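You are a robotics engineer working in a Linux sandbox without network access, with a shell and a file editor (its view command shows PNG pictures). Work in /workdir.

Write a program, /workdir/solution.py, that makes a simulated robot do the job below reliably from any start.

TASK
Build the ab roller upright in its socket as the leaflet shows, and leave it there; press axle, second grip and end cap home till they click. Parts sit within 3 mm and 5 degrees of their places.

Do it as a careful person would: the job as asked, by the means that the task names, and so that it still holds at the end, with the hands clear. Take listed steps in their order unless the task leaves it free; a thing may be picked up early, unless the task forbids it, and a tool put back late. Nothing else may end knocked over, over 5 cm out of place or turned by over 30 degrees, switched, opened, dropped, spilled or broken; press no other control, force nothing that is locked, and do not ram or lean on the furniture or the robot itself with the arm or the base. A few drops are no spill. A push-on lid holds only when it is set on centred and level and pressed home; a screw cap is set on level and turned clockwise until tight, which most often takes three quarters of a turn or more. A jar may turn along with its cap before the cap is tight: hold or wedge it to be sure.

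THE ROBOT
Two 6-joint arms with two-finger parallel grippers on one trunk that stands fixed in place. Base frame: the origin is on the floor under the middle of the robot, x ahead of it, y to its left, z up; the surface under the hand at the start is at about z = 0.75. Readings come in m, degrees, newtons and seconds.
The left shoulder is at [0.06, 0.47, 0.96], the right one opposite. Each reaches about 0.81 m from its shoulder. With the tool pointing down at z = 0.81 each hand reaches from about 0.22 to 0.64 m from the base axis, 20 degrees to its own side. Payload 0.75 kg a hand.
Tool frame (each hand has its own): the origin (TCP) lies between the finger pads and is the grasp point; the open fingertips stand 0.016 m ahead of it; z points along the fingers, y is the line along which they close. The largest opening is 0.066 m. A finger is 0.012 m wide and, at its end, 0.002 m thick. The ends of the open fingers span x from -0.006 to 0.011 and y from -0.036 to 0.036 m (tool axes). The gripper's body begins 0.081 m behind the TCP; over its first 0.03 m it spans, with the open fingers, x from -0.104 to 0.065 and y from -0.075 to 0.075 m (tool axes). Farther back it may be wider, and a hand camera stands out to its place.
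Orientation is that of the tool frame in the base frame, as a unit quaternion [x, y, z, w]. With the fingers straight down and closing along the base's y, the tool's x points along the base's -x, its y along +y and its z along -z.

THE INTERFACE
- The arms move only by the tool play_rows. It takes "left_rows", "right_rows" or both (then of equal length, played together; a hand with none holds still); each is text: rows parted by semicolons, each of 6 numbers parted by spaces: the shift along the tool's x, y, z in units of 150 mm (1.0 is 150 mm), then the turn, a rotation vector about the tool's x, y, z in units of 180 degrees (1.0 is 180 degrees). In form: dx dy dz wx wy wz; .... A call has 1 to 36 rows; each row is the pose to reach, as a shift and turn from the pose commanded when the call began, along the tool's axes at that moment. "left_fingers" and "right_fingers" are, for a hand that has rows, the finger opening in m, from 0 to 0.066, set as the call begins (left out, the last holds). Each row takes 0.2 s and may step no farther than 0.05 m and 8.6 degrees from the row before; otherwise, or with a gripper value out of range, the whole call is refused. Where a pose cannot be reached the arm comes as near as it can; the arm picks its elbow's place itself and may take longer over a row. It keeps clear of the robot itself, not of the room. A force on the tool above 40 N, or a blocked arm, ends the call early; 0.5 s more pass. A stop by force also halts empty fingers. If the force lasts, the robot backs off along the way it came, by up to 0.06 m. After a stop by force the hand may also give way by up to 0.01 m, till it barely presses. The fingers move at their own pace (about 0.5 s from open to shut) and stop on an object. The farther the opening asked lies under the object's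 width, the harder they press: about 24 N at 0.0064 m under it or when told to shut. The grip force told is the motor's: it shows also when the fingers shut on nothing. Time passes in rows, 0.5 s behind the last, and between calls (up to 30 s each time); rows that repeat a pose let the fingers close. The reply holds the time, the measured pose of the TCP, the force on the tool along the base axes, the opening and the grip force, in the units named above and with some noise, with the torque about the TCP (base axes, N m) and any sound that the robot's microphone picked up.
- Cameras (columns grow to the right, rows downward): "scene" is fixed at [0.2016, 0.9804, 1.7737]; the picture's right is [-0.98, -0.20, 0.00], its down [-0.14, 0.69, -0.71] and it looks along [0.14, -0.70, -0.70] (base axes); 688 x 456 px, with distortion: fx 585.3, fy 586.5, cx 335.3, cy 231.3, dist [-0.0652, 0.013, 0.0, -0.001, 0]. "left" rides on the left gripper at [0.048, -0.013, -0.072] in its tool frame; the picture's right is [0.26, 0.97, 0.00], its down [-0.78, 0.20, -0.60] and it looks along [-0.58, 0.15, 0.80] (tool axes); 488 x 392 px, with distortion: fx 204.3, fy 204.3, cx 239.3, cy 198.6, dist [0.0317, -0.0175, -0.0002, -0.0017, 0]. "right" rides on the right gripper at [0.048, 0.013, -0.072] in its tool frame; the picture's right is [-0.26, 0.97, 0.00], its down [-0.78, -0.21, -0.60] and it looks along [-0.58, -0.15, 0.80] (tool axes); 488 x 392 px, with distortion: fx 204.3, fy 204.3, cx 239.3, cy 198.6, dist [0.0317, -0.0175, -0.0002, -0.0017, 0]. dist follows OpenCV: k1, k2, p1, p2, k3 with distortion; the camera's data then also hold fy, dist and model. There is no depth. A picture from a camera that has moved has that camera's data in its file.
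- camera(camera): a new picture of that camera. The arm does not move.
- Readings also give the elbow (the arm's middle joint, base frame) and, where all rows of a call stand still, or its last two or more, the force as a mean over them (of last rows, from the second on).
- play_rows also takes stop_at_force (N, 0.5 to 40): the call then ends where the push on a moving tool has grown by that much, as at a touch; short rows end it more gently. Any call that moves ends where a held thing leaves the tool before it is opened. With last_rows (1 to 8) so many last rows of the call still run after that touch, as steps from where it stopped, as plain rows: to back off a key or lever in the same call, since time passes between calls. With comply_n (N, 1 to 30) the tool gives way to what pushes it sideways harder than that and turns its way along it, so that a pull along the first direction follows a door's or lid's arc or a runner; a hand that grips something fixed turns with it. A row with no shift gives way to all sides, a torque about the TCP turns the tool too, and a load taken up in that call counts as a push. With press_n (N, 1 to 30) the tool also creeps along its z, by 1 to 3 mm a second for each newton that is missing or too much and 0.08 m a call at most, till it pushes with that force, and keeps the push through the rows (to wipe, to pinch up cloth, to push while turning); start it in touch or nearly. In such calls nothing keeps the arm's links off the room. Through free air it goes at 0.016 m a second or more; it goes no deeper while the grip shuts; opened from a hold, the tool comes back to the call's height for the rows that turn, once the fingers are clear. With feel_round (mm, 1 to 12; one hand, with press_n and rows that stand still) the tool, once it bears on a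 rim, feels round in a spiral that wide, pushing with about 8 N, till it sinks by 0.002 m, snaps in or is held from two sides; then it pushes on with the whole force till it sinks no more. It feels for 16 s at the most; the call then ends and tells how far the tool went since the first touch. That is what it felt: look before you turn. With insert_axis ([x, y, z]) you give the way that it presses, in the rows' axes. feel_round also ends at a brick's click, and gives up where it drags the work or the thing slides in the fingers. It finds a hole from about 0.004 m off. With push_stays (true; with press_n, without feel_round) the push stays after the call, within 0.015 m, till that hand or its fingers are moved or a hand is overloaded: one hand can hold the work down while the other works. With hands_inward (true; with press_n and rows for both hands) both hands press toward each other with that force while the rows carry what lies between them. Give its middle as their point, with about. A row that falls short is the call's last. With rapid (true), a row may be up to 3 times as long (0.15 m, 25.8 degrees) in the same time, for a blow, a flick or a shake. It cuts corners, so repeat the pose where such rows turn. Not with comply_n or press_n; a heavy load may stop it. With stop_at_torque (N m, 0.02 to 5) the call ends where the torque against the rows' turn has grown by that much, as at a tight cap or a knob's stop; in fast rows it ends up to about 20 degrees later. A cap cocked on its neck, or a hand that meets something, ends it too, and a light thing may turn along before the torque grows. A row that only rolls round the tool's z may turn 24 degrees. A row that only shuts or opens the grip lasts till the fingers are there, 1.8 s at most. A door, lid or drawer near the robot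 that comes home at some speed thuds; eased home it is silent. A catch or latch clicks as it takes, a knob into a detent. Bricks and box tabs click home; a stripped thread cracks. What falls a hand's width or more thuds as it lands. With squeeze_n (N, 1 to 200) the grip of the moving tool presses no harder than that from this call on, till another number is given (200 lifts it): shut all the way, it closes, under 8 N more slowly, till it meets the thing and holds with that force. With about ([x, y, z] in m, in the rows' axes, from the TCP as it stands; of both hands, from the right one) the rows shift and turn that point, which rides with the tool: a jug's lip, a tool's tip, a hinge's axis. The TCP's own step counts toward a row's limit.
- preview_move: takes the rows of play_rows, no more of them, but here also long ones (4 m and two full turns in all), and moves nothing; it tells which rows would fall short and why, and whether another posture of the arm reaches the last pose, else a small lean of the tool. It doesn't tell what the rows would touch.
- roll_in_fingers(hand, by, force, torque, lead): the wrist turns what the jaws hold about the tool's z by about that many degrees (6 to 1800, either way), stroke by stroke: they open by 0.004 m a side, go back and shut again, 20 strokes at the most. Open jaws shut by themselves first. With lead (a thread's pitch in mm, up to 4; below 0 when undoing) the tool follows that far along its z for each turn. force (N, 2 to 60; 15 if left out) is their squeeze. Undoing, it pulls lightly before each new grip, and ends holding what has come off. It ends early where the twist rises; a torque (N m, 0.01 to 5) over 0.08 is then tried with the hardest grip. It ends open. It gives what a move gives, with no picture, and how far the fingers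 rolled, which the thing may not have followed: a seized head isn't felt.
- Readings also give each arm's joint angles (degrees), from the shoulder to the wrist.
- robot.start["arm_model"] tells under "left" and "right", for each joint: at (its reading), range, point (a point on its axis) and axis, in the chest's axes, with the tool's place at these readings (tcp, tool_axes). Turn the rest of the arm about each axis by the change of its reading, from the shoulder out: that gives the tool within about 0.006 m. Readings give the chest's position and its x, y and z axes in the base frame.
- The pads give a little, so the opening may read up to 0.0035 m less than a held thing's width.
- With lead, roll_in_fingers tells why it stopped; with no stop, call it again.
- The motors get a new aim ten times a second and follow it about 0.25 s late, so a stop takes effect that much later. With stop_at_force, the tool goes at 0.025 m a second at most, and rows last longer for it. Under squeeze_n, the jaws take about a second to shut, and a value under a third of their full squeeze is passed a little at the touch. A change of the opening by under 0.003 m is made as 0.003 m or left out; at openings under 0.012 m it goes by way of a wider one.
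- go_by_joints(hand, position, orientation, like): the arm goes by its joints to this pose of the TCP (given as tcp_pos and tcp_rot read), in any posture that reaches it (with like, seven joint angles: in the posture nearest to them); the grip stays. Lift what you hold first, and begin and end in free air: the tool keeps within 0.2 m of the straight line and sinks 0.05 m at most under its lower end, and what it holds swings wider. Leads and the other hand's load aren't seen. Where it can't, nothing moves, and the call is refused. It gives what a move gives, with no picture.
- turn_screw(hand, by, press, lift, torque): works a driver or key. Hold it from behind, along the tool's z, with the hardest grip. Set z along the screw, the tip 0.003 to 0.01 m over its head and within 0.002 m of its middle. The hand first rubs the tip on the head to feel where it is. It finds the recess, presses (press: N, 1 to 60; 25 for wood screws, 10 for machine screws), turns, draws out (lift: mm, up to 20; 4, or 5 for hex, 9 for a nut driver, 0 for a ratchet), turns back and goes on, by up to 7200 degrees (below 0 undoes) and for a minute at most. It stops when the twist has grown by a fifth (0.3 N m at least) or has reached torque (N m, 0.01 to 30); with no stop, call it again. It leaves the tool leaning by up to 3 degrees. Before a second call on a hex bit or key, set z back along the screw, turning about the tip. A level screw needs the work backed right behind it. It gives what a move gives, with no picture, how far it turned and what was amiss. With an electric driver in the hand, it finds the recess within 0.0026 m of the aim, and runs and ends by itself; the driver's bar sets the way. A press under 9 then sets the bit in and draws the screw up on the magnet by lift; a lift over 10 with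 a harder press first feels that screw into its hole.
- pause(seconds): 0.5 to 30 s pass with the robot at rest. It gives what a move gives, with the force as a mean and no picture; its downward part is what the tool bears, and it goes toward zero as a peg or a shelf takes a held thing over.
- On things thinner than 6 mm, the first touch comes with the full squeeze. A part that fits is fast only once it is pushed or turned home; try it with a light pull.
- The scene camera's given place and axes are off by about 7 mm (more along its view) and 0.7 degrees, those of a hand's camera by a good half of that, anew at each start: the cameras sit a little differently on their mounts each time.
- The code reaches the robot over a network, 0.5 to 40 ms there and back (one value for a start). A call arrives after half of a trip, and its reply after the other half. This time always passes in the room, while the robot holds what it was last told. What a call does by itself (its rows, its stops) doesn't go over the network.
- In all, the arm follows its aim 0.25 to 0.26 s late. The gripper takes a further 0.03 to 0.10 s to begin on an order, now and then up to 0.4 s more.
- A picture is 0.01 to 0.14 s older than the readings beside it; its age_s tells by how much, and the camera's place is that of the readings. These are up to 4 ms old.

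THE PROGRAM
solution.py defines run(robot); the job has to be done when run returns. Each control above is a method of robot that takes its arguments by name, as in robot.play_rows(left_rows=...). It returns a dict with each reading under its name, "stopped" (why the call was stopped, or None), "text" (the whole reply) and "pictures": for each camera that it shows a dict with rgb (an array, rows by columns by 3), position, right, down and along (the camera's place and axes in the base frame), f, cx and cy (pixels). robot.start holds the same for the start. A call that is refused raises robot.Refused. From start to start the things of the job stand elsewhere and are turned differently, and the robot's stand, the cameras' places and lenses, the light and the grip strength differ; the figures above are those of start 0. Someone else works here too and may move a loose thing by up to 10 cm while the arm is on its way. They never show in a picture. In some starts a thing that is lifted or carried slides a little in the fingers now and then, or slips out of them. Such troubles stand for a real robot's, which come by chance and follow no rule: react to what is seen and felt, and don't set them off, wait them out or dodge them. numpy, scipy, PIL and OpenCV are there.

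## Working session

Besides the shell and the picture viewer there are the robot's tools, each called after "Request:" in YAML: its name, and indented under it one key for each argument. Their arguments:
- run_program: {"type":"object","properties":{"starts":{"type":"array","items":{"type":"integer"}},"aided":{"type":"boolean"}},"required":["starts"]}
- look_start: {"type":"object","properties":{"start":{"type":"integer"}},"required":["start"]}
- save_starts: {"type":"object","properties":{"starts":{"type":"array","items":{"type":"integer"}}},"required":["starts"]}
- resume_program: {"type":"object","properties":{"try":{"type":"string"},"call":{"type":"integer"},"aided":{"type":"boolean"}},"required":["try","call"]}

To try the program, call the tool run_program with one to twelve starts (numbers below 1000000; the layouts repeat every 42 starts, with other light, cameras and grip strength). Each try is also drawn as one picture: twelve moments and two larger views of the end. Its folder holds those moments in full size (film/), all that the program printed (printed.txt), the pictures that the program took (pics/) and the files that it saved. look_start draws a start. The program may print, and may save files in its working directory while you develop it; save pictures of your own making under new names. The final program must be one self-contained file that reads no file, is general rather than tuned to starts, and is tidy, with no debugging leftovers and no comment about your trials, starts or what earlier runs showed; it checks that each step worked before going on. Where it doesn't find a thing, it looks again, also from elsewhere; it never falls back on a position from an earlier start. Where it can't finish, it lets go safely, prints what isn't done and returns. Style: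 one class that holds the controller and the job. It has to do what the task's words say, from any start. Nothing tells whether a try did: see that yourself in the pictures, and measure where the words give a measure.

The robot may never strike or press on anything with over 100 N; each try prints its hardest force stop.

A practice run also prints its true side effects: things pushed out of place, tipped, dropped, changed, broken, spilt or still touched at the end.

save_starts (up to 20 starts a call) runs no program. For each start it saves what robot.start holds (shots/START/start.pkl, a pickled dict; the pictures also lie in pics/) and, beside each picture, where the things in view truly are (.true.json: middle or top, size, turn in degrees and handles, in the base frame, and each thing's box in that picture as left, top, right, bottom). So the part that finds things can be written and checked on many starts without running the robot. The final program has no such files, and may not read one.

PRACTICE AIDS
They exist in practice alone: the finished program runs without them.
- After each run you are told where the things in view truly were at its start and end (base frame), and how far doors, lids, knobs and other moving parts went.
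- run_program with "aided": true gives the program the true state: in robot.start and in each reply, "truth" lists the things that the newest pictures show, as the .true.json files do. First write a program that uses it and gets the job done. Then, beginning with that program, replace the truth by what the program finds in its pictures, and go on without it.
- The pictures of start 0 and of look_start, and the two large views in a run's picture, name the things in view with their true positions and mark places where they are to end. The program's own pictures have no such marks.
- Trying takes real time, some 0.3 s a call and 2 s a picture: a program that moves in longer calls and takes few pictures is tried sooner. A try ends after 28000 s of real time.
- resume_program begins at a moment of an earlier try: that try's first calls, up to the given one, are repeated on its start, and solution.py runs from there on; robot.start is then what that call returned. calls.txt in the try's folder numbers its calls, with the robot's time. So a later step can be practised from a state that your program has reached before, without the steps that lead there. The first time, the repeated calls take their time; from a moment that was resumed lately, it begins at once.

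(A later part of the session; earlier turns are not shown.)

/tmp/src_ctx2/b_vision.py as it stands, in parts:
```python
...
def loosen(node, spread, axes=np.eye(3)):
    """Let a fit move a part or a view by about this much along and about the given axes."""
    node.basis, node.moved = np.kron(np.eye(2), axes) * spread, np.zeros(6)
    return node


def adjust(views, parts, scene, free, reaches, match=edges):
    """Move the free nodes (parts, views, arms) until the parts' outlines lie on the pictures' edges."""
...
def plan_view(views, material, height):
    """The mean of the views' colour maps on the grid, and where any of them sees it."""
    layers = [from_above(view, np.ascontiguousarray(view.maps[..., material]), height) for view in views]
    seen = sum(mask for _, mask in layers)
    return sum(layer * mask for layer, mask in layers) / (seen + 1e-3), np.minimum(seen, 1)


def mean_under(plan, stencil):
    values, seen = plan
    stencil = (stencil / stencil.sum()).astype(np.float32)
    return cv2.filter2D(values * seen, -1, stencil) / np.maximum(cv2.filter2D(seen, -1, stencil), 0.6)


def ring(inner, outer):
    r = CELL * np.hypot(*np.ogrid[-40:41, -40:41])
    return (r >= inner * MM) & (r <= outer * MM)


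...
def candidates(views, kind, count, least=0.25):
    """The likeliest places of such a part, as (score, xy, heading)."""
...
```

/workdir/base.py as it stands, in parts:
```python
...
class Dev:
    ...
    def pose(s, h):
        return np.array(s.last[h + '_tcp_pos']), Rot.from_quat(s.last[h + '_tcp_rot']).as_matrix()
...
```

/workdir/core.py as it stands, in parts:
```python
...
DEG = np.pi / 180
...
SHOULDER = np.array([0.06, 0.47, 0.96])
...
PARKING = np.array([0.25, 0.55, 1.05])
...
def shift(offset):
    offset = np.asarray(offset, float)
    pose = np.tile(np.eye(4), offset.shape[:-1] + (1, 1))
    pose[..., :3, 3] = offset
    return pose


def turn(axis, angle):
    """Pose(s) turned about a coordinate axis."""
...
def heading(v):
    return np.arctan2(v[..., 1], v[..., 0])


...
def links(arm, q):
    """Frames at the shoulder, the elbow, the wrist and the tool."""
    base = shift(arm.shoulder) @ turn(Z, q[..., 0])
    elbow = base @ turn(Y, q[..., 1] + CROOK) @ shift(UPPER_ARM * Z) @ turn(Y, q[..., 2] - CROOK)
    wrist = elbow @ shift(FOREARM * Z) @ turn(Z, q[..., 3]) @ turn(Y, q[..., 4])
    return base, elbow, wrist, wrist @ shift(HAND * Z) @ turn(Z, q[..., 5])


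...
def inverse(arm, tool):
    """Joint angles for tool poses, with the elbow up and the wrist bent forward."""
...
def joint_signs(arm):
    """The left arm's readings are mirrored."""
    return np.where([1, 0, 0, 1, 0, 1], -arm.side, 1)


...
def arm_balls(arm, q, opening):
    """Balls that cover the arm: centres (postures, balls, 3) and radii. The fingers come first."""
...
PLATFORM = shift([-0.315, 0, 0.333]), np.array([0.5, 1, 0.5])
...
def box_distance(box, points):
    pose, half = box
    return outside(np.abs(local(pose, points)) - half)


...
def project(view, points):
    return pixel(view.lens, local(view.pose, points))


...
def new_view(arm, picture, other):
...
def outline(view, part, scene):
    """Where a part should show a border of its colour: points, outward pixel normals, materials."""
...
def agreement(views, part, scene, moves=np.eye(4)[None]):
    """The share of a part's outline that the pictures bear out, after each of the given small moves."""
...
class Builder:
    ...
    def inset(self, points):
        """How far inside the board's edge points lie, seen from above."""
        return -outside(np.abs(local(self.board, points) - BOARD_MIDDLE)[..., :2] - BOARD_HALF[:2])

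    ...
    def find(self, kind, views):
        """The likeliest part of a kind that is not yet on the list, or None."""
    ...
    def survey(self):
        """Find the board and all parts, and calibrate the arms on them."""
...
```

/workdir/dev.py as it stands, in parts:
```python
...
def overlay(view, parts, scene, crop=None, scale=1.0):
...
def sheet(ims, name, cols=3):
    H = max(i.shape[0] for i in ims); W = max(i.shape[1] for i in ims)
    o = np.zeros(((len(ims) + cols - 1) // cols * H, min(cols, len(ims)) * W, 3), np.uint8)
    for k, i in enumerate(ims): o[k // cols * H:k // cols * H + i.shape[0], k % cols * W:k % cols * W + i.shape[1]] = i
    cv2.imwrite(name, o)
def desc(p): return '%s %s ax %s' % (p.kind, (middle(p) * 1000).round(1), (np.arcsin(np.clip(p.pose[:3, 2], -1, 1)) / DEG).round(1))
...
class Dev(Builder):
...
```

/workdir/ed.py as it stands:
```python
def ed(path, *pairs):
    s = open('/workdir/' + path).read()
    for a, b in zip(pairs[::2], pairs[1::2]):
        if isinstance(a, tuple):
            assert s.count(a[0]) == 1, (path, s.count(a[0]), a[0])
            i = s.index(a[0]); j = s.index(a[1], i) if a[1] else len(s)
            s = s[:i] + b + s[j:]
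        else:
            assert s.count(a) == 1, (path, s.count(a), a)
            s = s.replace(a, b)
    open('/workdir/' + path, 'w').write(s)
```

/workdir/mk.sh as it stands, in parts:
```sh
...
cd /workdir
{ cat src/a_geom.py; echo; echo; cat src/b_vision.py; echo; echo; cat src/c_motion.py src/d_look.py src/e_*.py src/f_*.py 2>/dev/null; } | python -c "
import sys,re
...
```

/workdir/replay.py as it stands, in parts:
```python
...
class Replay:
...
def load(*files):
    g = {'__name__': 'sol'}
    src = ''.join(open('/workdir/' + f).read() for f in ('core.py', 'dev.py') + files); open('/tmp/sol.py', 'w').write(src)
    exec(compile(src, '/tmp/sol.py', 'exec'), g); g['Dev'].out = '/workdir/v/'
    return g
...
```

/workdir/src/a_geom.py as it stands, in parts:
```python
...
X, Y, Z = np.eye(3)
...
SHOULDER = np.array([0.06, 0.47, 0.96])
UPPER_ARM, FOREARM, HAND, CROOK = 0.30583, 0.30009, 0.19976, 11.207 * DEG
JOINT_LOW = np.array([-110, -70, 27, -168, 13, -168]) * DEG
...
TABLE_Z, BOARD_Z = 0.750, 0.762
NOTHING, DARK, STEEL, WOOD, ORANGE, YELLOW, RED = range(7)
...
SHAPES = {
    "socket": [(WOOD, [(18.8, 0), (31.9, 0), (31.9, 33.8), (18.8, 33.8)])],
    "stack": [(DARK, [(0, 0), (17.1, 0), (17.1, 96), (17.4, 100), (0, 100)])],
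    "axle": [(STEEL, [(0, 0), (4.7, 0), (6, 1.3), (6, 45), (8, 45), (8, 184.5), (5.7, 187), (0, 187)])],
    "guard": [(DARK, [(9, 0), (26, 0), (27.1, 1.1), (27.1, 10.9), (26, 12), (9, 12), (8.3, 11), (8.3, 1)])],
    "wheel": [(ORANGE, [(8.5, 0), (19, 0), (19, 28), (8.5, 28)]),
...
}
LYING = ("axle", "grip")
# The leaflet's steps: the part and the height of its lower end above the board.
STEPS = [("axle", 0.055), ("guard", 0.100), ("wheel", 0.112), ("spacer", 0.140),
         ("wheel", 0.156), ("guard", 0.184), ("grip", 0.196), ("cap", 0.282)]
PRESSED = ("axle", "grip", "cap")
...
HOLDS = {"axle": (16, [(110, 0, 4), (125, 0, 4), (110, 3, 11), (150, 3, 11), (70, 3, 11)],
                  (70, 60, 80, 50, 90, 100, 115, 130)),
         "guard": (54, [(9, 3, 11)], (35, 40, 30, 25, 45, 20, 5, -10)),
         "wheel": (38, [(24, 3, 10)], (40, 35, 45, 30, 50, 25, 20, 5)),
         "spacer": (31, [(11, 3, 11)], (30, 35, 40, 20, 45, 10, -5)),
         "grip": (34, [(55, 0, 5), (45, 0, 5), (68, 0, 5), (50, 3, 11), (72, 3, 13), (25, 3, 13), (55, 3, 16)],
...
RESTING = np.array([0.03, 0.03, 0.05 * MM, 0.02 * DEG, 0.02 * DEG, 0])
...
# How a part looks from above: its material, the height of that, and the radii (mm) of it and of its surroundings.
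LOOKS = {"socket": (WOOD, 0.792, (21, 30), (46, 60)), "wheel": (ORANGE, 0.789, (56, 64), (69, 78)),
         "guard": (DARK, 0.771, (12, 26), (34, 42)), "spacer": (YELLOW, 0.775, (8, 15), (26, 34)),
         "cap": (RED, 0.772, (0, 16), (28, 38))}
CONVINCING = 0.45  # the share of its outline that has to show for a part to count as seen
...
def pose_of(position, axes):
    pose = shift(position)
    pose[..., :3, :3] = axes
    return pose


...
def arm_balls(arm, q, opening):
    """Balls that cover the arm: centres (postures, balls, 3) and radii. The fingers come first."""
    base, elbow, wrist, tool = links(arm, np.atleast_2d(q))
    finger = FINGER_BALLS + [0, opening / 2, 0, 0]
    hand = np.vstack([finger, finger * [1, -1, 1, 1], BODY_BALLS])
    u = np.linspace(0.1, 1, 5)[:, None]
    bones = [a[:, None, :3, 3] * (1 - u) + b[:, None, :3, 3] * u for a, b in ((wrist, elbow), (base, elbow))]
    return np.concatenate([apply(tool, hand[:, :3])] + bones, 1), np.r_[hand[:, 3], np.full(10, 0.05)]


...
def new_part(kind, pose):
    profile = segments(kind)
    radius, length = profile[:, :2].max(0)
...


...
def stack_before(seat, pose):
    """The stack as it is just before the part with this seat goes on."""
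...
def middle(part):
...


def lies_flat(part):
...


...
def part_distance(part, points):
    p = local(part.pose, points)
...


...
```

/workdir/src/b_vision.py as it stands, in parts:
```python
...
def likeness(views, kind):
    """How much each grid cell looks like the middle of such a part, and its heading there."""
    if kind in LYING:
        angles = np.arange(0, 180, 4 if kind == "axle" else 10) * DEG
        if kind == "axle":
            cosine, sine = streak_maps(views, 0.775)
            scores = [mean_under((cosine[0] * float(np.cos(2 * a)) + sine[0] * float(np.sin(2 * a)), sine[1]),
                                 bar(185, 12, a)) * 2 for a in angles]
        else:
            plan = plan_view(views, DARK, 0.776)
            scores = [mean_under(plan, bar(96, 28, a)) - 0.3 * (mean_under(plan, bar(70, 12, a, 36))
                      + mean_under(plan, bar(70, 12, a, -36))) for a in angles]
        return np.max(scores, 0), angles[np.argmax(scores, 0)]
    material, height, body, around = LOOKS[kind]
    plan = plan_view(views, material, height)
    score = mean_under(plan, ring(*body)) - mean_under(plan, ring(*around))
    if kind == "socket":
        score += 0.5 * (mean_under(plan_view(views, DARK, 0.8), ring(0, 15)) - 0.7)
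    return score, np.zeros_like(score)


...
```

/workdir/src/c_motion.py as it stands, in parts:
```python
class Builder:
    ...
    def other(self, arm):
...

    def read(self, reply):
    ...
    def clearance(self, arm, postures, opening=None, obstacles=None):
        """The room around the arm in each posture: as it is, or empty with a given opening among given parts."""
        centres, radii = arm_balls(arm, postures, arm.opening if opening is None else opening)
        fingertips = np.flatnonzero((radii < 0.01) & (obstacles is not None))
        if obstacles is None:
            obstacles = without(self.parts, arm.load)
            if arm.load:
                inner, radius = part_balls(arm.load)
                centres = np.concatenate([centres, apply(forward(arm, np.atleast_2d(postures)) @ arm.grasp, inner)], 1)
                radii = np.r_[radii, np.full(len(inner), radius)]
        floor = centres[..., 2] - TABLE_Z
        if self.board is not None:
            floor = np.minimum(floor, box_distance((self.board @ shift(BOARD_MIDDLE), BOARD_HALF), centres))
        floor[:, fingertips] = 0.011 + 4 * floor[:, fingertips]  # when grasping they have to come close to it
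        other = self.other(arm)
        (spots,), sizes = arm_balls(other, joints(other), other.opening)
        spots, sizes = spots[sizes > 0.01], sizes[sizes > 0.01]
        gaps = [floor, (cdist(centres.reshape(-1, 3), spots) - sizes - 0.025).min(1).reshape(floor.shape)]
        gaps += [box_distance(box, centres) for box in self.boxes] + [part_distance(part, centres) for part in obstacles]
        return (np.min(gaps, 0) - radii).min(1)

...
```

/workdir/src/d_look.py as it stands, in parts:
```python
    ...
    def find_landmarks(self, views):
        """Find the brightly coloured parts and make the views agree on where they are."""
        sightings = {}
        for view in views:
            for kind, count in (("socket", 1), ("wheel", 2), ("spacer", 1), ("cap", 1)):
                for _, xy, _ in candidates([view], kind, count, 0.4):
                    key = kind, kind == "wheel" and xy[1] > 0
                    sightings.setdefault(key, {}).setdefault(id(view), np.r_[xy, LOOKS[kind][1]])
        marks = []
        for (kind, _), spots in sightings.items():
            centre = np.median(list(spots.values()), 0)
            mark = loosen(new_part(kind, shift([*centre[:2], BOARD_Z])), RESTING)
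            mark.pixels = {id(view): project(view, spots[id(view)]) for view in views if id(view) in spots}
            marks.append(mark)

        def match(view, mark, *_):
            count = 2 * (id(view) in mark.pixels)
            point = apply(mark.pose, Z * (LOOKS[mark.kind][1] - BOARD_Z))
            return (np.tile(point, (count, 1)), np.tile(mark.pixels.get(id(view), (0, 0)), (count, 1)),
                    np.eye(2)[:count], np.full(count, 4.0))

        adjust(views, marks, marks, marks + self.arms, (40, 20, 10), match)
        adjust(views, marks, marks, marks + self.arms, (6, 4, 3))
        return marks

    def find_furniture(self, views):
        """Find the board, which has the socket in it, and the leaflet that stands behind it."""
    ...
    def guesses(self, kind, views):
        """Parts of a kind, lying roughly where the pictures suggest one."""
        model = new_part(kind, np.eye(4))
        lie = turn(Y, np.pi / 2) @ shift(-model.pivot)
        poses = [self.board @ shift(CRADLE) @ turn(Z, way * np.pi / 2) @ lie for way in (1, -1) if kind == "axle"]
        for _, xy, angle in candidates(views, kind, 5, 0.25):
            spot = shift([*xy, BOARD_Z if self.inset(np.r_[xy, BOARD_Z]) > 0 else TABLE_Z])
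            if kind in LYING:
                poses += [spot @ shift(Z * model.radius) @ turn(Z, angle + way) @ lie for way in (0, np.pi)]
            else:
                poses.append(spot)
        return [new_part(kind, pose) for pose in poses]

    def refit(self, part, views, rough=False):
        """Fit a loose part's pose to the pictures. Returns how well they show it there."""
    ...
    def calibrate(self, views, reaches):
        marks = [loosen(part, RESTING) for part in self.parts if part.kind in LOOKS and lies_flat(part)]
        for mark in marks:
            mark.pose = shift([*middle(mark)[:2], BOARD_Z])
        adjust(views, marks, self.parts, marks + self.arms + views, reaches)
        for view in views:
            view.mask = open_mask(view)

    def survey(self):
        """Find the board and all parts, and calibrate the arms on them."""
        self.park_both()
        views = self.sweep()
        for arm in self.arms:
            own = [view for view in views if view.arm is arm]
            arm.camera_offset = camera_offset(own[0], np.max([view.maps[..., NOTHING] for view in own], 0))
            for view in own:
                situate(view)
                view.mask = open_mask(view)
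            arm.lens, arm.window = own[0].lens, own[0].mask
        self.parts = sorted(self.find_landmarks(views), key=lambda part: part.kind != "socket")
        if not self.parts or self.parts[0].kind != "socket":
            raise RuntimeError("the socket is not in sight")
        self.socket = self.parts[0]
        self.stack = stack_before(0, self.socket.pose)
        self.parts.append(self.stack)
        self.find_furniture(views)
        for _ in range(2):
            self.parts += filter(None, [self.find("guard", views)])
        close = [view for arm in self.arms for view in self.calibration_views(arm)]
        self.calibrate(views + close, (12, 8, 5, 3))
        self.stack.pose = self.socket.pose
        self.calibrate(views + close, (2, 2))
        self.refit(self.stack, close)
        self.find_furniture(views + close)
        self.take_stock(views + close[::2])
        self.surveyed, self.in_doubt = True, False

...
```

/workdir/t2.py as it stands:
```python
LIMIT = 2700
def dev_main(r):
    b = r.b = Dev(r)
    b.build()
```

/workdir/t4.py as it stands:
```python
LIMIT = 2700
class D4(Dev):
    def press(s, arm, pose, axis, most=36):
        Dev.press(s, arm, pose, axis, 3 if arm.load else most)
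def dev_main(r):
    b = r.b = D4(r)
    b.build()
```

```bash
cd /workdir; python sm.py runs/019* | cut -c1-900 | awk 'NF' | uniq -f1 | head -70
```

```text
019_start1 #72 ax:L70/0.4 3N =1.5(0.87) PUSH 15N* =0.9(0.88) #141 gu:L35/0.6 =0.3(0.80) >ca #196 ca:R30/0.2 >gr #212 gr:L60/3.4 >sp #240 sp:L35/0.8 #263 wh:L40/0.6 =-0.0(0.91) #315 sp:L35/0.9 =0.2(0.83) #351 wh:R45/1.8 =0.2(0.93) #388 gu:R45/2.5 =-0.1(0.74) #433 gr:L70/0.6 3N =2.8(0.94) PUSH 18N* =1.3(0.93) #502 ca:L40/1.0 3N =3.1(0.88) PUSH 21N* =0.2(0.83) |The roller is built and stands in its socket. |real 1238 cpu 72
019_start12 #81 ax:R80/0.5 3N =3.7(0.88) PUSH 15N* =0.9(0.83) #152 gu:R35/0.7 =0.1(0.80) >gr #216 gr:R120/2.7 #235 wh:L45/2.5 =0.4(0.90) #279 sp:R30/0.4 =-0.1(0.78) #324 wh:R35/1.2 =-0.0(0.93) #358 gu:L45/3.0 =-0.0(0.79) #397 gr:R70/0.5 
   !!#400 the grip is not where it was
   #424 gr:L70/1.2 
   !!#427 the grip is not where it was
   #450 gr:R70/0.5 slid#468[4, 1, 7, 0, 8, 0] 3N =2.9(0.75) PUSH 21N* =-3.8(0.52) #513 ca:R30/0.4 3N =2.7(0.85) PUSH 15N* =0.3(0.91) |The roller is built and stands in its socket. |real 1201 cpu 82
019_start21 
   !!#80 the axle is not in sight
   >ax-none 
   !!#102 the axle cannot be got at
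   #124 ax:L70/1.0 
   !!#127 the axle is not where it was
   >ax-none 
   !!#150 the axle cannot be got at
   =-7.5(0.39) =19.9(0.34) 
   !!#180 the axle is not in sight
   #202 ax:L70/1.0 
   !!#212 the fingers missed the axle
   =5.6(0.24) =27.0(0.24) 
   !!#245 the axle is not in sight
   =9.5(0.21) =16.2(0.22) 
   !!#277 the axle is not in sight
   =1.3(0.28) =32.3(0.28) 
   !!#307 the axle is not in sight
   #329 ax:R70/1.0 
   !!#338 the right arm stopped short: stopped in row 2 (right hand): the force on the tool passed its limit at 40 N (the readings
   >ax-none 
   !!#363 the axle cannot be got at
   #385 ax:L70/1.0 
   !!#396 the fingers missed the axle
   |Not done. Still to be fitted: axle, guard, wheel, spacer, wheel, guard, grip, cap |real 869 cpu 155
019_start23 
   !!#21 the left arm stopped short: out of reach
   |REFUSED go_by_joints it found no way there; nothing moved 
   !!#69 it found no way there; nothing moved
   !!#94 the left arm stopped short: out of reach
   |Not done. Still to be fitted: axle, guard, wheel, spacer, wheel, guard, grip, cap |real 543 cpu 47
019_start4 #77 ax:R70/0.4 3N =3.9(0.81) PUSH 21N* =0.9(0.79) #141 gu:R35/0.6 =0.3(0.84) >gu #199 gu:L35/0.2 >sp #219 sp:L35/0.6 #238 wh:L45/1.7 =-0.6(0.94) #286 sp:R35/0.8 =-0.1(0.79) #326 wh:R40/0.6 =0.1(0.93) #365 gu:R35/0.3 =-0.2(0.69) #404 gr:L70/2.8 
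   !!#408 the grip is not where it was
   #432 gr:R70/0.4 3N =2.5(0.93) PUSH 18N* =1.8(0.93) #498 ca:R30/0.4 3N =2.9(0.90) PUSH 21N* =0.2(0.80) |The roller is built and stands in its socket. |real 1209 cpu 76
019_start8 #79 ax:R70/0.5 3N =1.9(0.84) PUSH 24N* =1.3(0.83) #147 gu:R35/0.4 =0.4(0.76) >gr #209 gr:R100/1.7 >sp #229 sp:L30/0.2 #252 wh:L40/0.7 =-0.5(0.90) #294 sp:L30/0.4 =0.3(0.86) #336 wh:R40/0.4 =0.1(0.92) #376 gu:L40/0.7 
   !!#379 the guard is not where it was
   #402 gu:L35/0.3 =-0.1(0.85) #440 gr:R70/3.4 
   !!#443 the grip is not where it was
   #467 gr:R80/4.8 
   !!#470 the grip is not where it was
   >gr-none 
   !!#493 the grip cannot be got at
   #517 gr:R70/3.6 
   !!#520 the grip is not where it was
   #543 gr:R70/0.4 3N =2.6(0.94) PUSH 21N* =1.8(0.94) #614 ca:R40/1.2 low#636[0.53, 0.58, 0.97, 0.91] 3N =2.9(0.70) PUSH 15N* =0.3(0.82) |The roller is built and stands in its socket. |real 1424 cpu 110
```

```bash
cd /workdir && python - <<'E'
import pickle
L=pickle.load(open('runs/019_start23/log.pkl','rb'))
for i in (21,22,68,69,94):
    e=L[i]; r=e[2]
    print(i,e[0],{k:(v if 'rows' not in k else len(v.split(';'))) for k,v in e[1].items()},r.get('left_joint angles'),r.get('left_tcp_pos'))
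    print('  ',[l[:420] for l in r.get('text','').split('\n') if not l.startswith(('t:','left_','right_','chest','taken')) and l.strip() and 'allow a turn' not in l],r.get('refused'))
E
grep -v '^\(socket\|stack\|wheel\|spacer\|cap\|guard\|left\|right\)' runs/019_start23/dev.txt | cut -c1-150 | head -20; tail -5 runs/019_start23/dev.txt
```

```text
21 go_by_joints {'hand': 'left', 'position': [0.16547455547486523, 0.352764305450268, 0.9200291333292179], 'orientation': [0.8151681935301911, -0.4505554530880285, 0.2770826325509341, -0.2360631582606875], 'like': [100.70117962682214, -28.10166245624351, 0.0, 156.35024809804034, -40.470307564709344, 75.29697820192163, -118.10000000000001]} [100.8, -27.8, 0.0, 156.7, -40.3, 75.1, -117.8] [0.165, 0.355, 0.9181]
   [] None
22 play_rows {'left_rows': 4, 'left_fingers': 0.066} [100.8, -27.8, 0.0, 156.7, -40.3, 75.1, -117.8] [0.1651, 0.355, 0.9181]
   [] None
68 play_rows {'left_rows': 36} [90.8, -17.6, 0.0, 154.4, -32.8, 80.1, -59.0] [0.1656, 0.3943, 0.9069]
   ["left hand out of reach, approached as far as the arm can: row 10 (row 10: the arm would meet the robot's body; short by 0.005 m and 4.0 degrees)"] None
69 go_by_joints {'hand': 'left', 'position': [0.1661190317159853, 0.392772734465821, 0.9080051506277562], 'orientation': [0.913229070783101, 0.10784628165106917, 0.323679562930104, -0.22274062124374358], 'like': [90.79051881508852, -17.575255271448334, 0.0, 154.12486398472217, -32.97928908936283, 80.27639053511457, -59.00000000000001]} None None
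   [] it found no way there; nothing moved
94 go_by_joints {'hand': 'left', 'position': [0.18669682072799434, 0.39620667144043237, 0.9029979320582064], 'orientation': [0.6502828649139516, 0.673740000950343, 0.2936880852460592, -0.19223401182735186], 'like': [63.26654690250501, -8.468007942307338, 0.0, 143.40068251836473, -23.935449453306347, 80.6130386372152, -13.1]} [63.2, -8.3, 0.0, 143.7, -23.9, 80.5, -13.0] [0.1856, 0.3975, 0.9017]
   [] None
Mishap: the left arm stopped short: out of reach.
#21 trouble the left arm stopped short: out of reach
Mishap: the left arm stopped short: out of reach.
#44 trouble the left arm stopped short: out of reach
REFUSED go_by_joints it found no way there; nothing moved
Mishap: it found no way there; nothing moved.
#69 trouble it found no way there; nothing moved
Mishap: the left arm stopped short: out of reach.
#94 trouble the left arm stopped short: out of reach
Mishap: the left arm stopped short: out of reach.
#116 trouble the left arm stopped short: out of reach
Mishap: the left arm stopped short: out of reach.
#138 trouble the left arm stopped short: out of reach
Mishap: the left arm stopped short: out of reach.
#162 trouble the left arm stopped short: out of reach
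Mishap: the left arm stopped short: out of reach.
#186 trouble the left arm stopped short: out of reach
Mishap: the left arm stopped short: out of reach.
#211 trouble the left arm stopped short: out of reach
Mishap: the left arm stopped short: out of reach.
#260 trouble the left arm stopped short: out of reach
Mishap: the left arm stopped short: out of reach.
#283 trouble the left arm stopped short: out of reach
Not done. Still to be fitted: axle, guard, wheel, spacer, wheel, guard, grip, cap
real 543 cpu 47
```

```bash
cd /workdir && python - <<'E'
import pickle
from core import *
np.set_printoptions(precision=3,suppress=True)
L=pickle.load(open('runs/019_start23/log.pkl','rb'))
a=Record(side=1,shoulder=SHOULDER)
for i,e in enumerate(L):
    r=e[2]
    if 'out of reach' in r.get('text',''):
        q=np.delete(r['left_joint angles'],2)*joint_signs(a)*DEG; (c,),rad=arm_balls(a,q,.066); c,rad=c[:-10],rad[:-10]
        d=np.hypot(*(c-SHOULDER)[:,:2].T)-rad; k=d.argmin(); el=links(a,q)[1][:3,3]
        up=(cdist(c,np.linspace(SHOULDER,el,20)).min(1)-rad)
        print(i,(q/DEG).round(),k,d[k].round(3),c[k,2].round(3),'upper',up.argmin(),up.min().round(3),'plat',(box_distance(PLATFORM,c)-rad).min().round(3),r['text'].split('(row')[1].split(')')[0][4:50])
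q=inverse(a,shift(PARKING)@turn(Z,heading(PARKING-SHOULDER))@turn(Y,np.pi)); (c,),rad=arm_balls(a,q,.066); print((np.hypot(*(c-SHOULDER)[:,:2].T)-rad)[:-10].min())
E
```

```text
20 [-101.  -28.  157.   40.   75.  118.] 25 0.023 0.985 upper 25 0.028 plat 0.051  the arm would meet the robot's body; short by
43 [-104.  -26.  157.   39.   81.   31.] 18 0.038 0.982 upper 18 0.042 plat 0.072 the arm would meet the robot's body; short by 
68 [-91. -18. 154.  33.  80.  59.] 18 0.049 0.994 upper 18 0.052 plat 0.05  the arm would meet the robot's body; short by
93 [-63.  -8. 144.  24.  80.  13.] 16 0.102 0.924 upper 16 0.107 plat 0.05  the arm would meet the robot's body; short by
115 [-107.  -22.  157.   42.   79.   62.] 18 0.051 0.997 upper 18 0.055 plat 0.06  the arm would meet the robot's body; short by
137 [-90. -30. 153.  29.  82. -29.] 26 0.043 1.003 upper 26 0.053 plat 0.06  the arm would meet the robot's body; short by
161 [-89.  -8. 148.  32.  82.   6.] 16 0.085 0.918 upper 17 0.091 plat 0.053 the arm would meet the robot's body; short by 
185 [-92. -14. 154.  38.  78.  37.] 18 0.056 0.973 upper 18 0.057 plat 0.049 the arm would meet the robot's body; short by 
210 [-57. -20. 151.  25.  82.  57.] 17 0.05 0.97 upper 17 0.051 plat 0.057  the arm would meet the robot's body; short by
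234 [-93. -13. 154.  34.  80.  52.] 18 0.054 0.985 upper 18 0.055 plat 0.047 the arm would meet the robot's body; short by 
259 [-105.  -24.  155.   37.   82.   14.] 18 0.053 0.975 upper 18 0.054 plat 0.069 the arm would meet the robot's body; short by 
282 [-104.  -26.  157.   40.   81.   40.] 18 0.04 0.989 upper 18 0.045 plat 0.072 the arm would meet the robot's body; short by 
0.12415528128088299
```

```bash
cd /workdir && python - <<'E'
from ed import ed
ed('src/a_geom.py','UPPER_ARM, FOREARM, HAND','STAND = [(0.105, -0.2, -0.05), (0.065, -0.05, 0.18)]  # an arm\'s foot, as drums (radius, low, high) about the shoulder\nBONE = 0.05  # the radius of the upper arm and the forearm\nUPPER_ARM, FOREARM, HAND',
'np.full(10, 0.05)','np.full(10, BONE)',
'("axle", 0.055)','("axle", 0.0558)','("grip", 0.196), ("cap", 0.282)','("grip", 0.1975), ("cap", 0.2838)')
ed('src/c_motion.py','''        gaps += [box_distance''','''        gaps += [np.where(radii < BONE, part_distance(Record(pose=shift(arm.shoulder), drums=STAND), centres), np.inf)]
        gaps += [box_distance''')
E
./mk.sh dev.py t2.py; grep -E '^axle|hover|shut|^socket' runs/019_start21/dev.txt | cut -c1-130 | uniq | head -30; cat > vw.py <<'E'
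"""offline views of a run: R=Run(path); R.views(a,b) -> views for calls a..b using the calibration after the survey"""
import sys,os,pickle,glob
from replay import *
g=load(); globals().update({k:v for k,v in g.items() if not k.startswith('__')})
from tr import truth
KIND={'hand guard':'guard','roller wheel':'wheel','wheel spacer':'spacer','roller axle':'axle','bare roller grip':'grip','grip end cap':'cap'}
class Quiet(Dev):
    def note(s,tag,*a):
        if tag=='survey': s.views=a[0]
        if s.verbose and tag in s.verbose: Dev.note(s,tag,*a)
    def travel(s,*a): pass
    def park(s,*a): pass
    def vantages(s,arm,*a): return arm.q[None],Z[None]
class Run:
    def __init__(s,path,stock=False):
        s.r=r=Replay(os.path.abspath(path)); s.b=r.b=b=Quiet(r); s.L=r.L; s.path=path
        s.shots=[i for i,e in enumerate(r.L) if e[0]=='camera']; s.file=dict(zip(s.shots,r.files))
        keep=b.take_stock
        if not stock: b.take_stock=lambda v: setattr(b,'views',v)
        b.survey(); b.take_stock=keep; s.end=r.i
        s.offset=np.r_[(b.stack.pose[:3,3]-[t for t in r.start['truth'] if t['name']=='capped roller grip'][0]['centre'])[:2],0] if any(t['name']=='capped roller grip' for t in r.start.get('truth',[])) else np.zeros(3)
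    def goto(s,i): s.b.read(next(e[2] for e in s.L[i::-1] if 'left_opening' in e[2]))
    def view(s,i):
        s.goto(i); n=s.L[i][1]['camera']; arm=s.b.arms[n=='right']
        return new_view(arm,dict(s.L[i][2]['pictures'][n],rgb=cv2.imread(s.file[i])[...,::-1]),s.b.other(arm))
    def views(s,a,b): return [s.view(i) for i in s.shots if a<=i<=b]
    def step(s,k):
        b=s.b; b.steps=list(STEPS[k:]); st=stack_before(STEPS[k][1],b.stack.pose); b.parts=[b.socket,st]; b.stack=st
    def true(s,kind,i):
        for e in s.L[i::-1]:
            T=[t for t in e[2].get('truth',[]) if KIND.get(t['name'])==kind]
            if T: break
        out=[]
        for t in T:
            p=new_part(kind,np.eye(4)); R=Rotation.from_euler('ZX',[t['yaw'],t['tilt']],degrees=True).as_matrix()
            p.pose=pose_of(t['centre']+s.offset,R)@turn(X,np.pi*(kind=='axle'))@shift(-Z*p.length/2); out.append(p)
        return out
def crop(view,parts,scene,centre,half=70,scale=2.5):
    im=overlay(view,parts,scene,scale=scale); x,y=np.clip(project(view,centre),half,np.array(view.image.shape[1::-1])-half)*scale; h=half*scale
    return im[int(y-h):int(y+h),int(x-h):int(x+h)]
E
python - <<'E'
from vw import *
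R=Run('runs/019_start21'); b=R.b; b.verbose=['guess']; print(R.offset)
t=R.true('axle',60)[0]; print(desc(t),agreement(b.views,t,b.parts))
b.find('axle',b.views)
print([round(agreement([v],t,b.parts)[0],2) for v in b.views],[len(outline(v,t,b.parts)[0]) for v in b.views])
sheet([crop(v,[t],b.parts,middle(t),90,1.8) for v in b.views if len(outline(v,t,b.parts)[0])>30][:12],'v/m.jpg',4)
E
```

```text
1528 final.py
socket [299.2  20.2 778.9] ax [ 0. -0. 90.] 0.06 0
socket [299.2  20.2 778.9] ax [ 0. -0. 90.] 0.07 0
axle [784.  166.4 762.5] ax [-7.5 82.5  0. ] 0.60 97
socket [299.2  20.2 778.9] ax [ 0. -0. 90.] 0.10 0
axle [341.   31.3 770.2] ax [-2.9 87.1 -0. ] 0.48 -87
  [o001] #127 hover axle [339.8  30.3 770. ] ax [-2.8 87.2 -0. ] 0.4214 [-1.17 -1.01 -0.1   0.01  0.   -0.12]
socket [299.2  20.2 778.9] ax [ 0. -0. 90.] 0.08 0
axle [798.4 173.2 762.6] ax [  7.5 -82.5   0. ] 0.46 -82
socket [299.2  20.2 778.9] ax [ 0. -0. 90.] 0.07 0
socket [299.2  20.2 778.9] ax [ 0. -0. 90.] 0.10 0
axle [341.1  24.8 769.2] ax [-8.6 81.4  0. ] 0.47 99
  [o004] #205 hover axle [341.7  24.9 769.1] ax [-9. 81.  0.] 0.5407 [ 0.15 -0.02 -0.09  0.02  0.    0.41]
  [o005] #207 hover axle [341.4  24.8 769.1] ax [-9. 81.  0.] 0.539 [-0.03 -0.08 -0.1   0.03  0.    0.34]
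#212 shut 0.0106 [ 2.44  0.59 -0.3  -0.06 -0.38  0.08]
socket [299.2  20.2 778.9] ax [ 0. -0. 90.] 0.08 0
socket [299.2  20.2 778.9] ax [ 0. -0. 90.] 0.07 0
socket [299.2  20.2 778.9] ax [ 0. -0. 90.] 0.09 0
axle [350.   29.  769.7] ax [  9.9 -80.1   0. ] 0.49 -80
  [o012] #332 hover axle [348.5  28.9 769.8] ax [ 10. -80.   0.] 0.4938 [-1.35 -0.03  0.08 -0.01 -0.    0.16]
  [o013] #334 hover axle [348.9  29.1 769.8] ax [ 10.2 -79.8   0.1] 0.5008 [-0.7   0.18  0.11 -0.01 -0.    0.38]
socket [299.2  20.2 778.9] ax [ 0. -0. 90.] 0.06 0
axle [720.3  41.5 755.8] ax [-56.5 -33.5   0. ] 0.48 -146
socket [299.2  20.2 778.9] ax [ 0. -0. 90.] 0.06 0
axle [342.2  25.5 769.7] ax [-9.8 80.2  0. ] 0.46 101
  [o014] #388 hover axle [341.6  25.4 769.8] ax [-9.6 80.4  0. ] 0.5389 [-0.32 -0.07  0.09  0.02  0.   -0.23]
  [o015] #390 hover axle [341.2  24.3 769.7] ax [-9.4 80.6  0.1] 0.5152 [-0.54 -1.11  0.03  0.06  0.01 -0.46]
#396 shut 0.0108 [ 3.44  1.28 -0.11 -0.09 -0.23  0.19]
[-0.17 -0.01  0.  ]
axle [188.4   9.  780. ] ax [  8. -82.  -0.] [0.12]
#78 guess axle [188.8  28.1 780.3] ax [ 1.5 88.5 -0. ] 0.1257
#78 guess axle [187.3  28.  779.7] ax [ -1.3 -88.7  -0. ] 0.1313
#78 guess axle [333.3  23.3 766.8] ax [-6.2 83.8 -0. ] 0.3465
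#78 guess axle [334.8  23.6 766.8] ax [  6.3 -83.7   0. ] 0.3415
#78 guess axle [327.1  59.9 772.6] ax [-9.9 80.1 -0.2] 0.3317
#78 guess axle [326.6  59.2 769.9] ax [ 10.3 -79.7  -0.2] 0.3265
#78 guess axle [338.9 -12.6 766.9] ax [-6. 84.  0.] 0.3385
#78 guess axle [338.9 -12.5 767.1] ax [  6. -84.   0.] 0.3346
#78 guess axle [368.1  22.6 768. ] ax [-12.6  77.4   0. ] 0.3228
#78 guess axle [373.7  20.5 769.9] ax [ 14. -76.  -0.] 0.2828
#78 guess axle [368.1  59.9 769.8] ax [-8.5 81.5 -0. ] 0.2903
#78 guess axle [369.5  60.3 767.9] ax [  8.7 -81.3   0. ] 0.2947
[np.float64(0.0), np.float64(0.0), np.float64(0.0), np.float64(0.0), np.float64(0.0), np.float64(0.07), np.float64(0.0), np.float64(0.15), np.float64(0.22), np.float64(0.06), np.float64(0.11), np.float64(0.0), np.float64(0.16), np.float64(0.11), np.float64(0.18), np.float64(0.04)] [0, 0, 0, 0, 0, 42, 0, 95, 43, 87, 86, 0, 101, 122, 100, 117]
```

View /workdir/v/m.jpg

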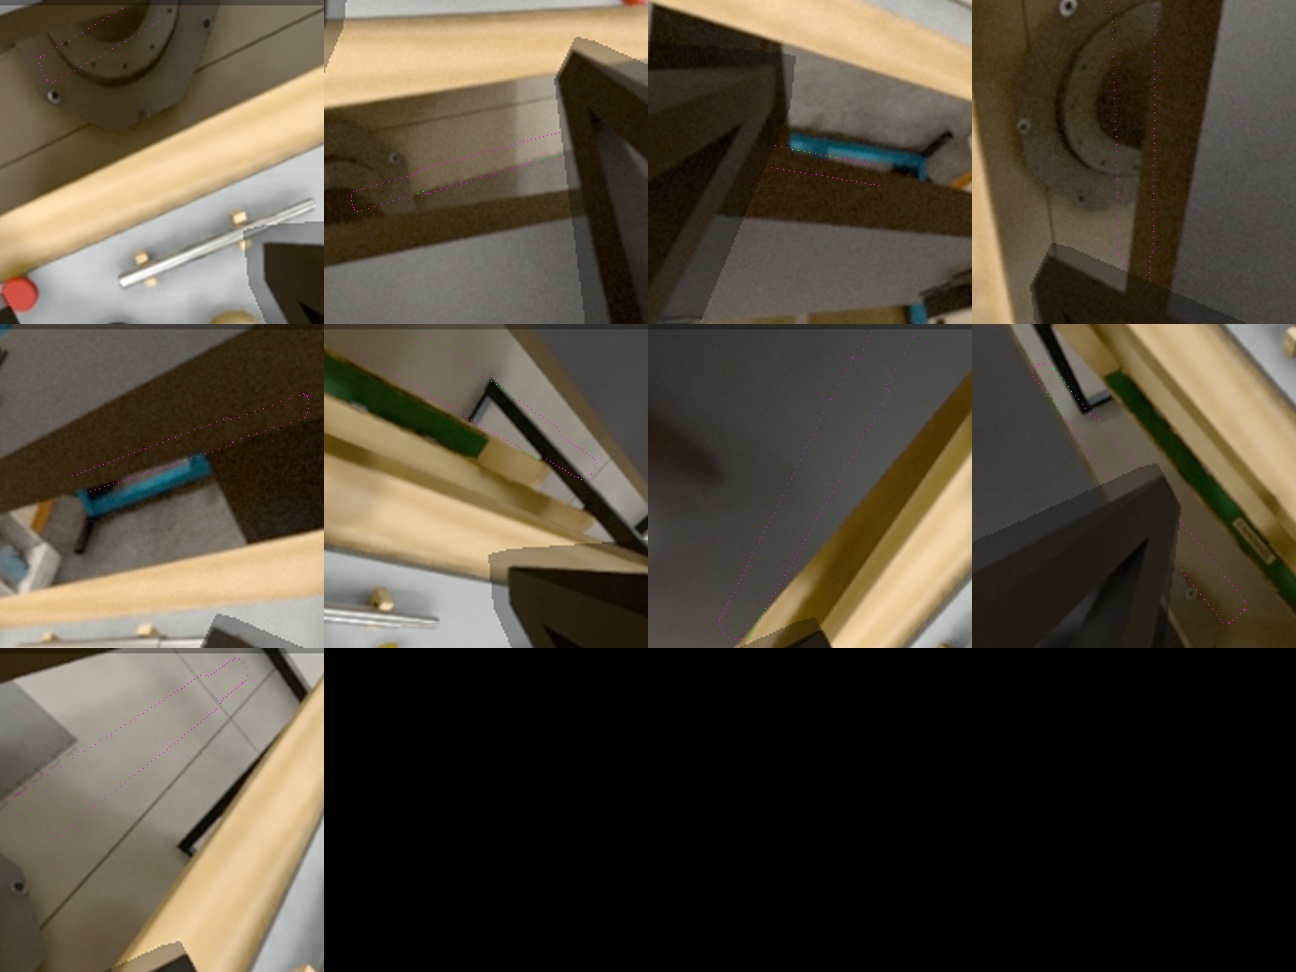

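```bash
cd /workdir
python - <<'E'
from ed import ed
ed('src/d_look.py',
('        sightings = {}','        def match(view'),'''        sightings = {}
        for view, (kind, count) in product(views, (("wheel", 2), ("spacer", 1), ("cap", 1))):
            for score, xy, _ in candidates([view], kind, count, 0.4):
                key = kind, kind == "wheel" and xy[1] > 0
                sightings.setdefault(key, []).append(Record(score=score, view=view, spot=np.r_[xy, LOOKS[kind][1]]))
        marks = []
        for (kind, _), seen in sightings.items():
            groups = [[other for other in seen if np.linalg.norm(other.spot - one.spot) < 0.07] for one in seen]
            group = max(groups, key=lambda group: sum(one.score ** 2 for one in group))
            centre = np.mean([one.spot for one in group], 0)
            mark = loosen(new_part(kind, shift([*centre[:2], BOARD_Z])), RESTING)
            mark.pixels = {id(one.view): project(one.view, one.spot) for one in reversed(group)}
            marks.append(mark)

''',
'''        adjust(views, marks, marks, marks + self.arms, (40, 20, 10), match)
        adjust(views, marks, marks, marks + self.arms, (6, 4, 3))
        return marks
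''','''        if not marks:
            raise RuntimeError("the parts are not in sight")
        adjust(views, marks, marks, marks + self.arms, (40, 20, 10), match)
        adjust(views, marks, marks, marks + self.arms, (6, 4, 3))
        return [mark for mark in marks if agreement(views, mark, marks)[0] > CONVINCING]
''',
('        self.parts = sorted(self.find_landmarks','        self.find_furniture(views)\n'),'''        self.parts = self.find_landmarks(views)
        stand = self.find("filled socket", views)
        if not stand:
            raise RuntimeError("the socket is not in sight")
        self.socket = new_part("socket", shift([*stand.pose[:2, 3], BOARD_Z]))
        self.stack = stack_before(0, self.socket.pose)
        self.parts += [self.socket, self.stack]
''',
'''        self.refit(self.stack, close)
''','''        if min(agreement(close, self.socket, self.parts)[0], self.refit(self.stack, close)) < 0.6:
            raise RuntimeError("the pictures do not agree on the socket")
''',
'''            arm.camera_offset = camera''','''            arm.moved = np.zeros(12)
            arm.camera_offset = camera''',
'shift([*xy, BOARD_Z if self.inset(np.r_[xy, BOARD_Z]) > 0 else TABLE_Z])','shift([*xy, BOARD_Z if kind not in HOLDS or self.inset(np.r_[xy, BOARD_Z]) > 0 else TABLE_Z])',
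'if part.kind in LOOKS and lies_flat(part)','if part is not self.stack and lies_flat(part)')
ed('src/a_geom.py','LYING = (','SHAPES["filled socket"] = SHAPES["socket"] + SHAPES["stack"]\nLYING = (','LOOKS = {"socket"','LOOKS = {"filled socket"')
ed('src/b_vision.py','''    if kind == "socket":
        score += 0.5 * (mean_under(plan_view(views, DARK, 0.8), ring(0, 15)) - 0.7)''','''    if kind == "filled socket":
        score += 0.5 * (mean_under(plan_view(views, DARK, 0.8), ring(0, 15))
                        + mean_under(plan_view(views, STEEL, BOARD_Z), ring(45, 70)) - 1.2)''')
E
./mk.sh dev.py t2.py
for s in 12 4 8; do echo == $s; grep -E 'pick grip|hover grip|^grip|trouble|detour grip' runs/019_start$s/dev.txt | cut -c1-125; python lg.py runs/019_start$s 'bare roller' | grep -v heard | awk '$1>150' | grep -E ' 0\.7[0-9]+\]' | head -8; done
```

```text
1536 final.py
== 12
grip [551.8 -17.6 772.8] ax [58.5 29.9 -8.9] 0.97 -148
grip [552.1 -17.5 772.1] ax [58.3 30.2 -8.7] 0.96 -150
#216 detour grip [552.1 -17.5 772.1] ax [58.3 30.2 -8.7] 5.583 6.014 ('right', np.float64(2.7), np.float64(0.5), array([ 0.02
#216 pick grip [552.1 -17.5 772.1] ax [58.3 30.2 -8.7] right 2.682 120 [37.24 62.58 46.31 24.34 48.07  2.12]
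  [o016] #220 hover grip [550.9 -17.8 773.8] ax [58.4 30.1 -8.7] 0.9673 [-1.19 -0.25  1.64 -0.04  0.04 -0.07]
  [o017] #222 hover grip [550.4 -17.6 774. ] ax [58.2 30.2 -9. ] 0.9772 [-1.67 -0.05  1.91 -0.13  0.23  0.03]
#397 pick grip [ 382.3 -344.1  780.4] ax [  0.7 -89.3   0.2] right 0.5467 70 [   8.82   20.04  125.81   34.38   36.33 -110.25
  [o043] #400 hover grip [ 382.3 -344.5  780.3] ax [  0.7 -89.3   0.2] 0.1163 [-0.06 -0.36 -0.08  0.    0.    0.  ]
#400 trouble the grip is not where it was
grip [249.  280.1 772.7] ax [-10.2 -79.8   0.4] 0.55 -100
#424 pick grip [249.  280.1 772.7] ax [-10.2 -79.8   0.4] left 1.167 70 [-49.52  26.65 118.15   4.93  61.28  50.59]
  [o044] #427 hover grip [249.  280.2 772.7] ax [-10.2 -79.8   0.4] 0.03231 [-0.01  0.02 -0.01  0.   -0.   -0.  ]
#427 trouble the grip is not where it was
grip [ 378.  -345.3  779.2] ax [  0.5 -89.4   0.4] 0.97 -90
#450 pick grip [ 378.  -345.3  779.2] ax [  0.5 -89.4   0.4] right 0.5482 70 [   8.83   19.67  126.87   34.76   35.64 -110.57
  [o045] #453 hover grip [ 377.7 -345.1  779.3] ax [  0.4 -89.4   0.4] 0.9744 [-0.24  0.12  0.13  0.02 -0.   -0.04]
  [o046] #455 hover grip [ 377.8 -345.3  779.2] ax [  0.4 -89.4   0.4] 0.9785 [-0.13 -0.01  0.02  0.01 -0.   -0.05]
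226 play_rows [([0.555, -0.019, 0.773], 120.0, 99)]
231 play_rows [([0.385, -0.346, 0.78], 0.0, 89)]
232 play_rows [([0.38, -0.346, 0.778], 0.0, 90)]
== 4
grip [ 581.6 -205.2  766. ] ax [-36.5 -53.5  -0.4] 0.96 53
grip [223.6 -92.  766.1] ax [ 8.7 81.2 -1.3] 0.56 -99
#404 pick grip [223.6 -92.  766.1] ax [ 8.7 81.2 -1.3] left 2.812 70 [-60.75  55.99  60.85 -37.38  66.8   49.69]
  [o044] #408 hover grip [222.5 -91.9 766.2] ax [ 8.6 81.3 -1.2] 0.04716 [-1.16  0.13  0.11  0.    0.    0.08]
#408 trouble the grip is not where it was
grip [ 581.2 -205.2  765.9] ax [-36.9 -53.1  -0.3] 0.98 49
#432 pick grip [ 581.2 -205.2  765.9] ax [-36.9 -53.1  -0.3] right 0.4002 70 [ 23.15  47.78  74.35  15.24  41.12 -39.95]
  [o045] #435 hover grip [ 581.  -205.1  766.9] ax [-36.9 -53.1  -0.3] 0.9467 [-0.29  0.04  1.02  0.02 -0.01  0.02]
  [o046] #437 hover grip [ 581.  -205.5  767.3] ax [-36.9 -53.1  -0.2] 0.9374 [-0.23 -0.34  1.43 -0.05  0.04  0.05]
441 play_rows [([0.578, -0.208, 0.767], 143.0, 90)]
== 8
grip [ 531.  -107.8  778.5] ax [-10.8  79.2  -0.5] 0.93 -68
grip [ 531.1 -107.7  779. ] ax [-10.5  79.4  -0.6] 0.95 -80
#209 detour grip [ 531.1 -107.7  779. ] ax [-10.5  79.4  -0.6] 8.688 4.54 ('right', np.float64(1.7), np.float64(0.4), array([
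#209 pick grip [ 531.1 -107.7  779. ] ax [-10.5  79.4  -0.6] right 1.716 100 [ 38.31  54.32  55.17   4.96  58.29 -65.22]
  [o015] #212 hover grip [ 530.9 -107.7  779.1] ax [-10.6  79.4  -0.6] 0.9043 [-0.21  0.02  0.05 -0.01 -0.    0.02]
  [o016] #214 hover grip [ 530.5 -107.9  779.3] ax [-10.6  79.4  -0.6] 0.9069 [-0.65 -0.18  0.22 -0.03 -0.    0.06]
#379 trouble the guard is not where it was
grip [ 222.2 -380.9  769.1] ax [ -0.6 -89.1   0.6] 0.52 -91
#440 pick grip [ 222.2 -380.9  769.1] ax [ -0.6 -89.1   0.6] right 3.39 70 [   3.98   21.41  137.97   27.12   55.21 -101.77]
  [o044] #443 hover grip [ 222.2 -381.   769. ] ax [ -0.6 -89.1   0.6] 0.02229 [-0.09 -0.09 -0.09 -0.01  0.    0.01]
#443 trouble the grip is not where it was
grip [ 215.5 -442.4  762.4] ax [ -0.8 -88.9   0.8] 0.46 -90
#467 pick grip [ 215.5 -442.4  762.4] ax [ -0.8 -88.9   0.8] right 4.791 80 [ -2.69  20.41 137.89  10.17  55.29 -96.99]
  [o045] #470 hover grip [ 216.1 -442.5  762.4] ax [ -0.8 -88.9   0.8] 0.05775 [ 0.6  -0.04 -0.07  0.01  0.    0.04]
#470 trouble the grip is not where it was
grip [141.2 323.8 765. ] ax [-0.5 89.4  0.4] 0.46 90
#493 detour grip [141.2 323.8 765. ] ax [-0.5 89.4  0.4] inf inf None
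#493 trouble the grip cannot be got at
grip [ 220.  -488.7  769.5] ax [ -1.1 -88.8   0.4] 0.47 -91
#517 pick grip [ 220.  -488.7  769.5] ax [ -1.1 -88.8   0.4] right 3.611 70 [ -18.15   24.23  133.68   10.4    61.88 -108.6 ]
  [o046] #520 hover grip [ 219.9 -488.8  769.4] ax [ -1.1 -88.8   0.5] 0.02137 [-0.14 -0.13 -0.14 -0.01  0.    0.01]
#520 trouble the grip is not where it was
grip [ 450.2 -174.2  777.9] ax [48.9 41.   0.6] 0.98 40
#543 pick grip [ 450.2 -174.2  777.9] ax [48.9 41.   0.6] right 0.3996 70 [37.67 56.49 53.99 -1.12 88.91 -3.16]
  [o047] #546 hover grip [ 449.7 -174.5  778.3] ax [48.9 41.1  0.5] 0.973 [-0.53 -0.23  0.4  -0.03  0.04  0.05]
  [o048] #548 hover grip [ 449.8 -174.5  778.7] ax [48.9 41.1  0.4] 0.978 [-0.45 -0.26  0.73 -0.09  0.1   0.05]
225 play_rows [([0.451, -0.181, 0.779], 131.0, 90)]
226 play_rows [([0.449, -0.179, 0.778], 130.0, 90)]
554 play_rows [([0.449, -0.179, 0.779], 130.0, 90)]
```

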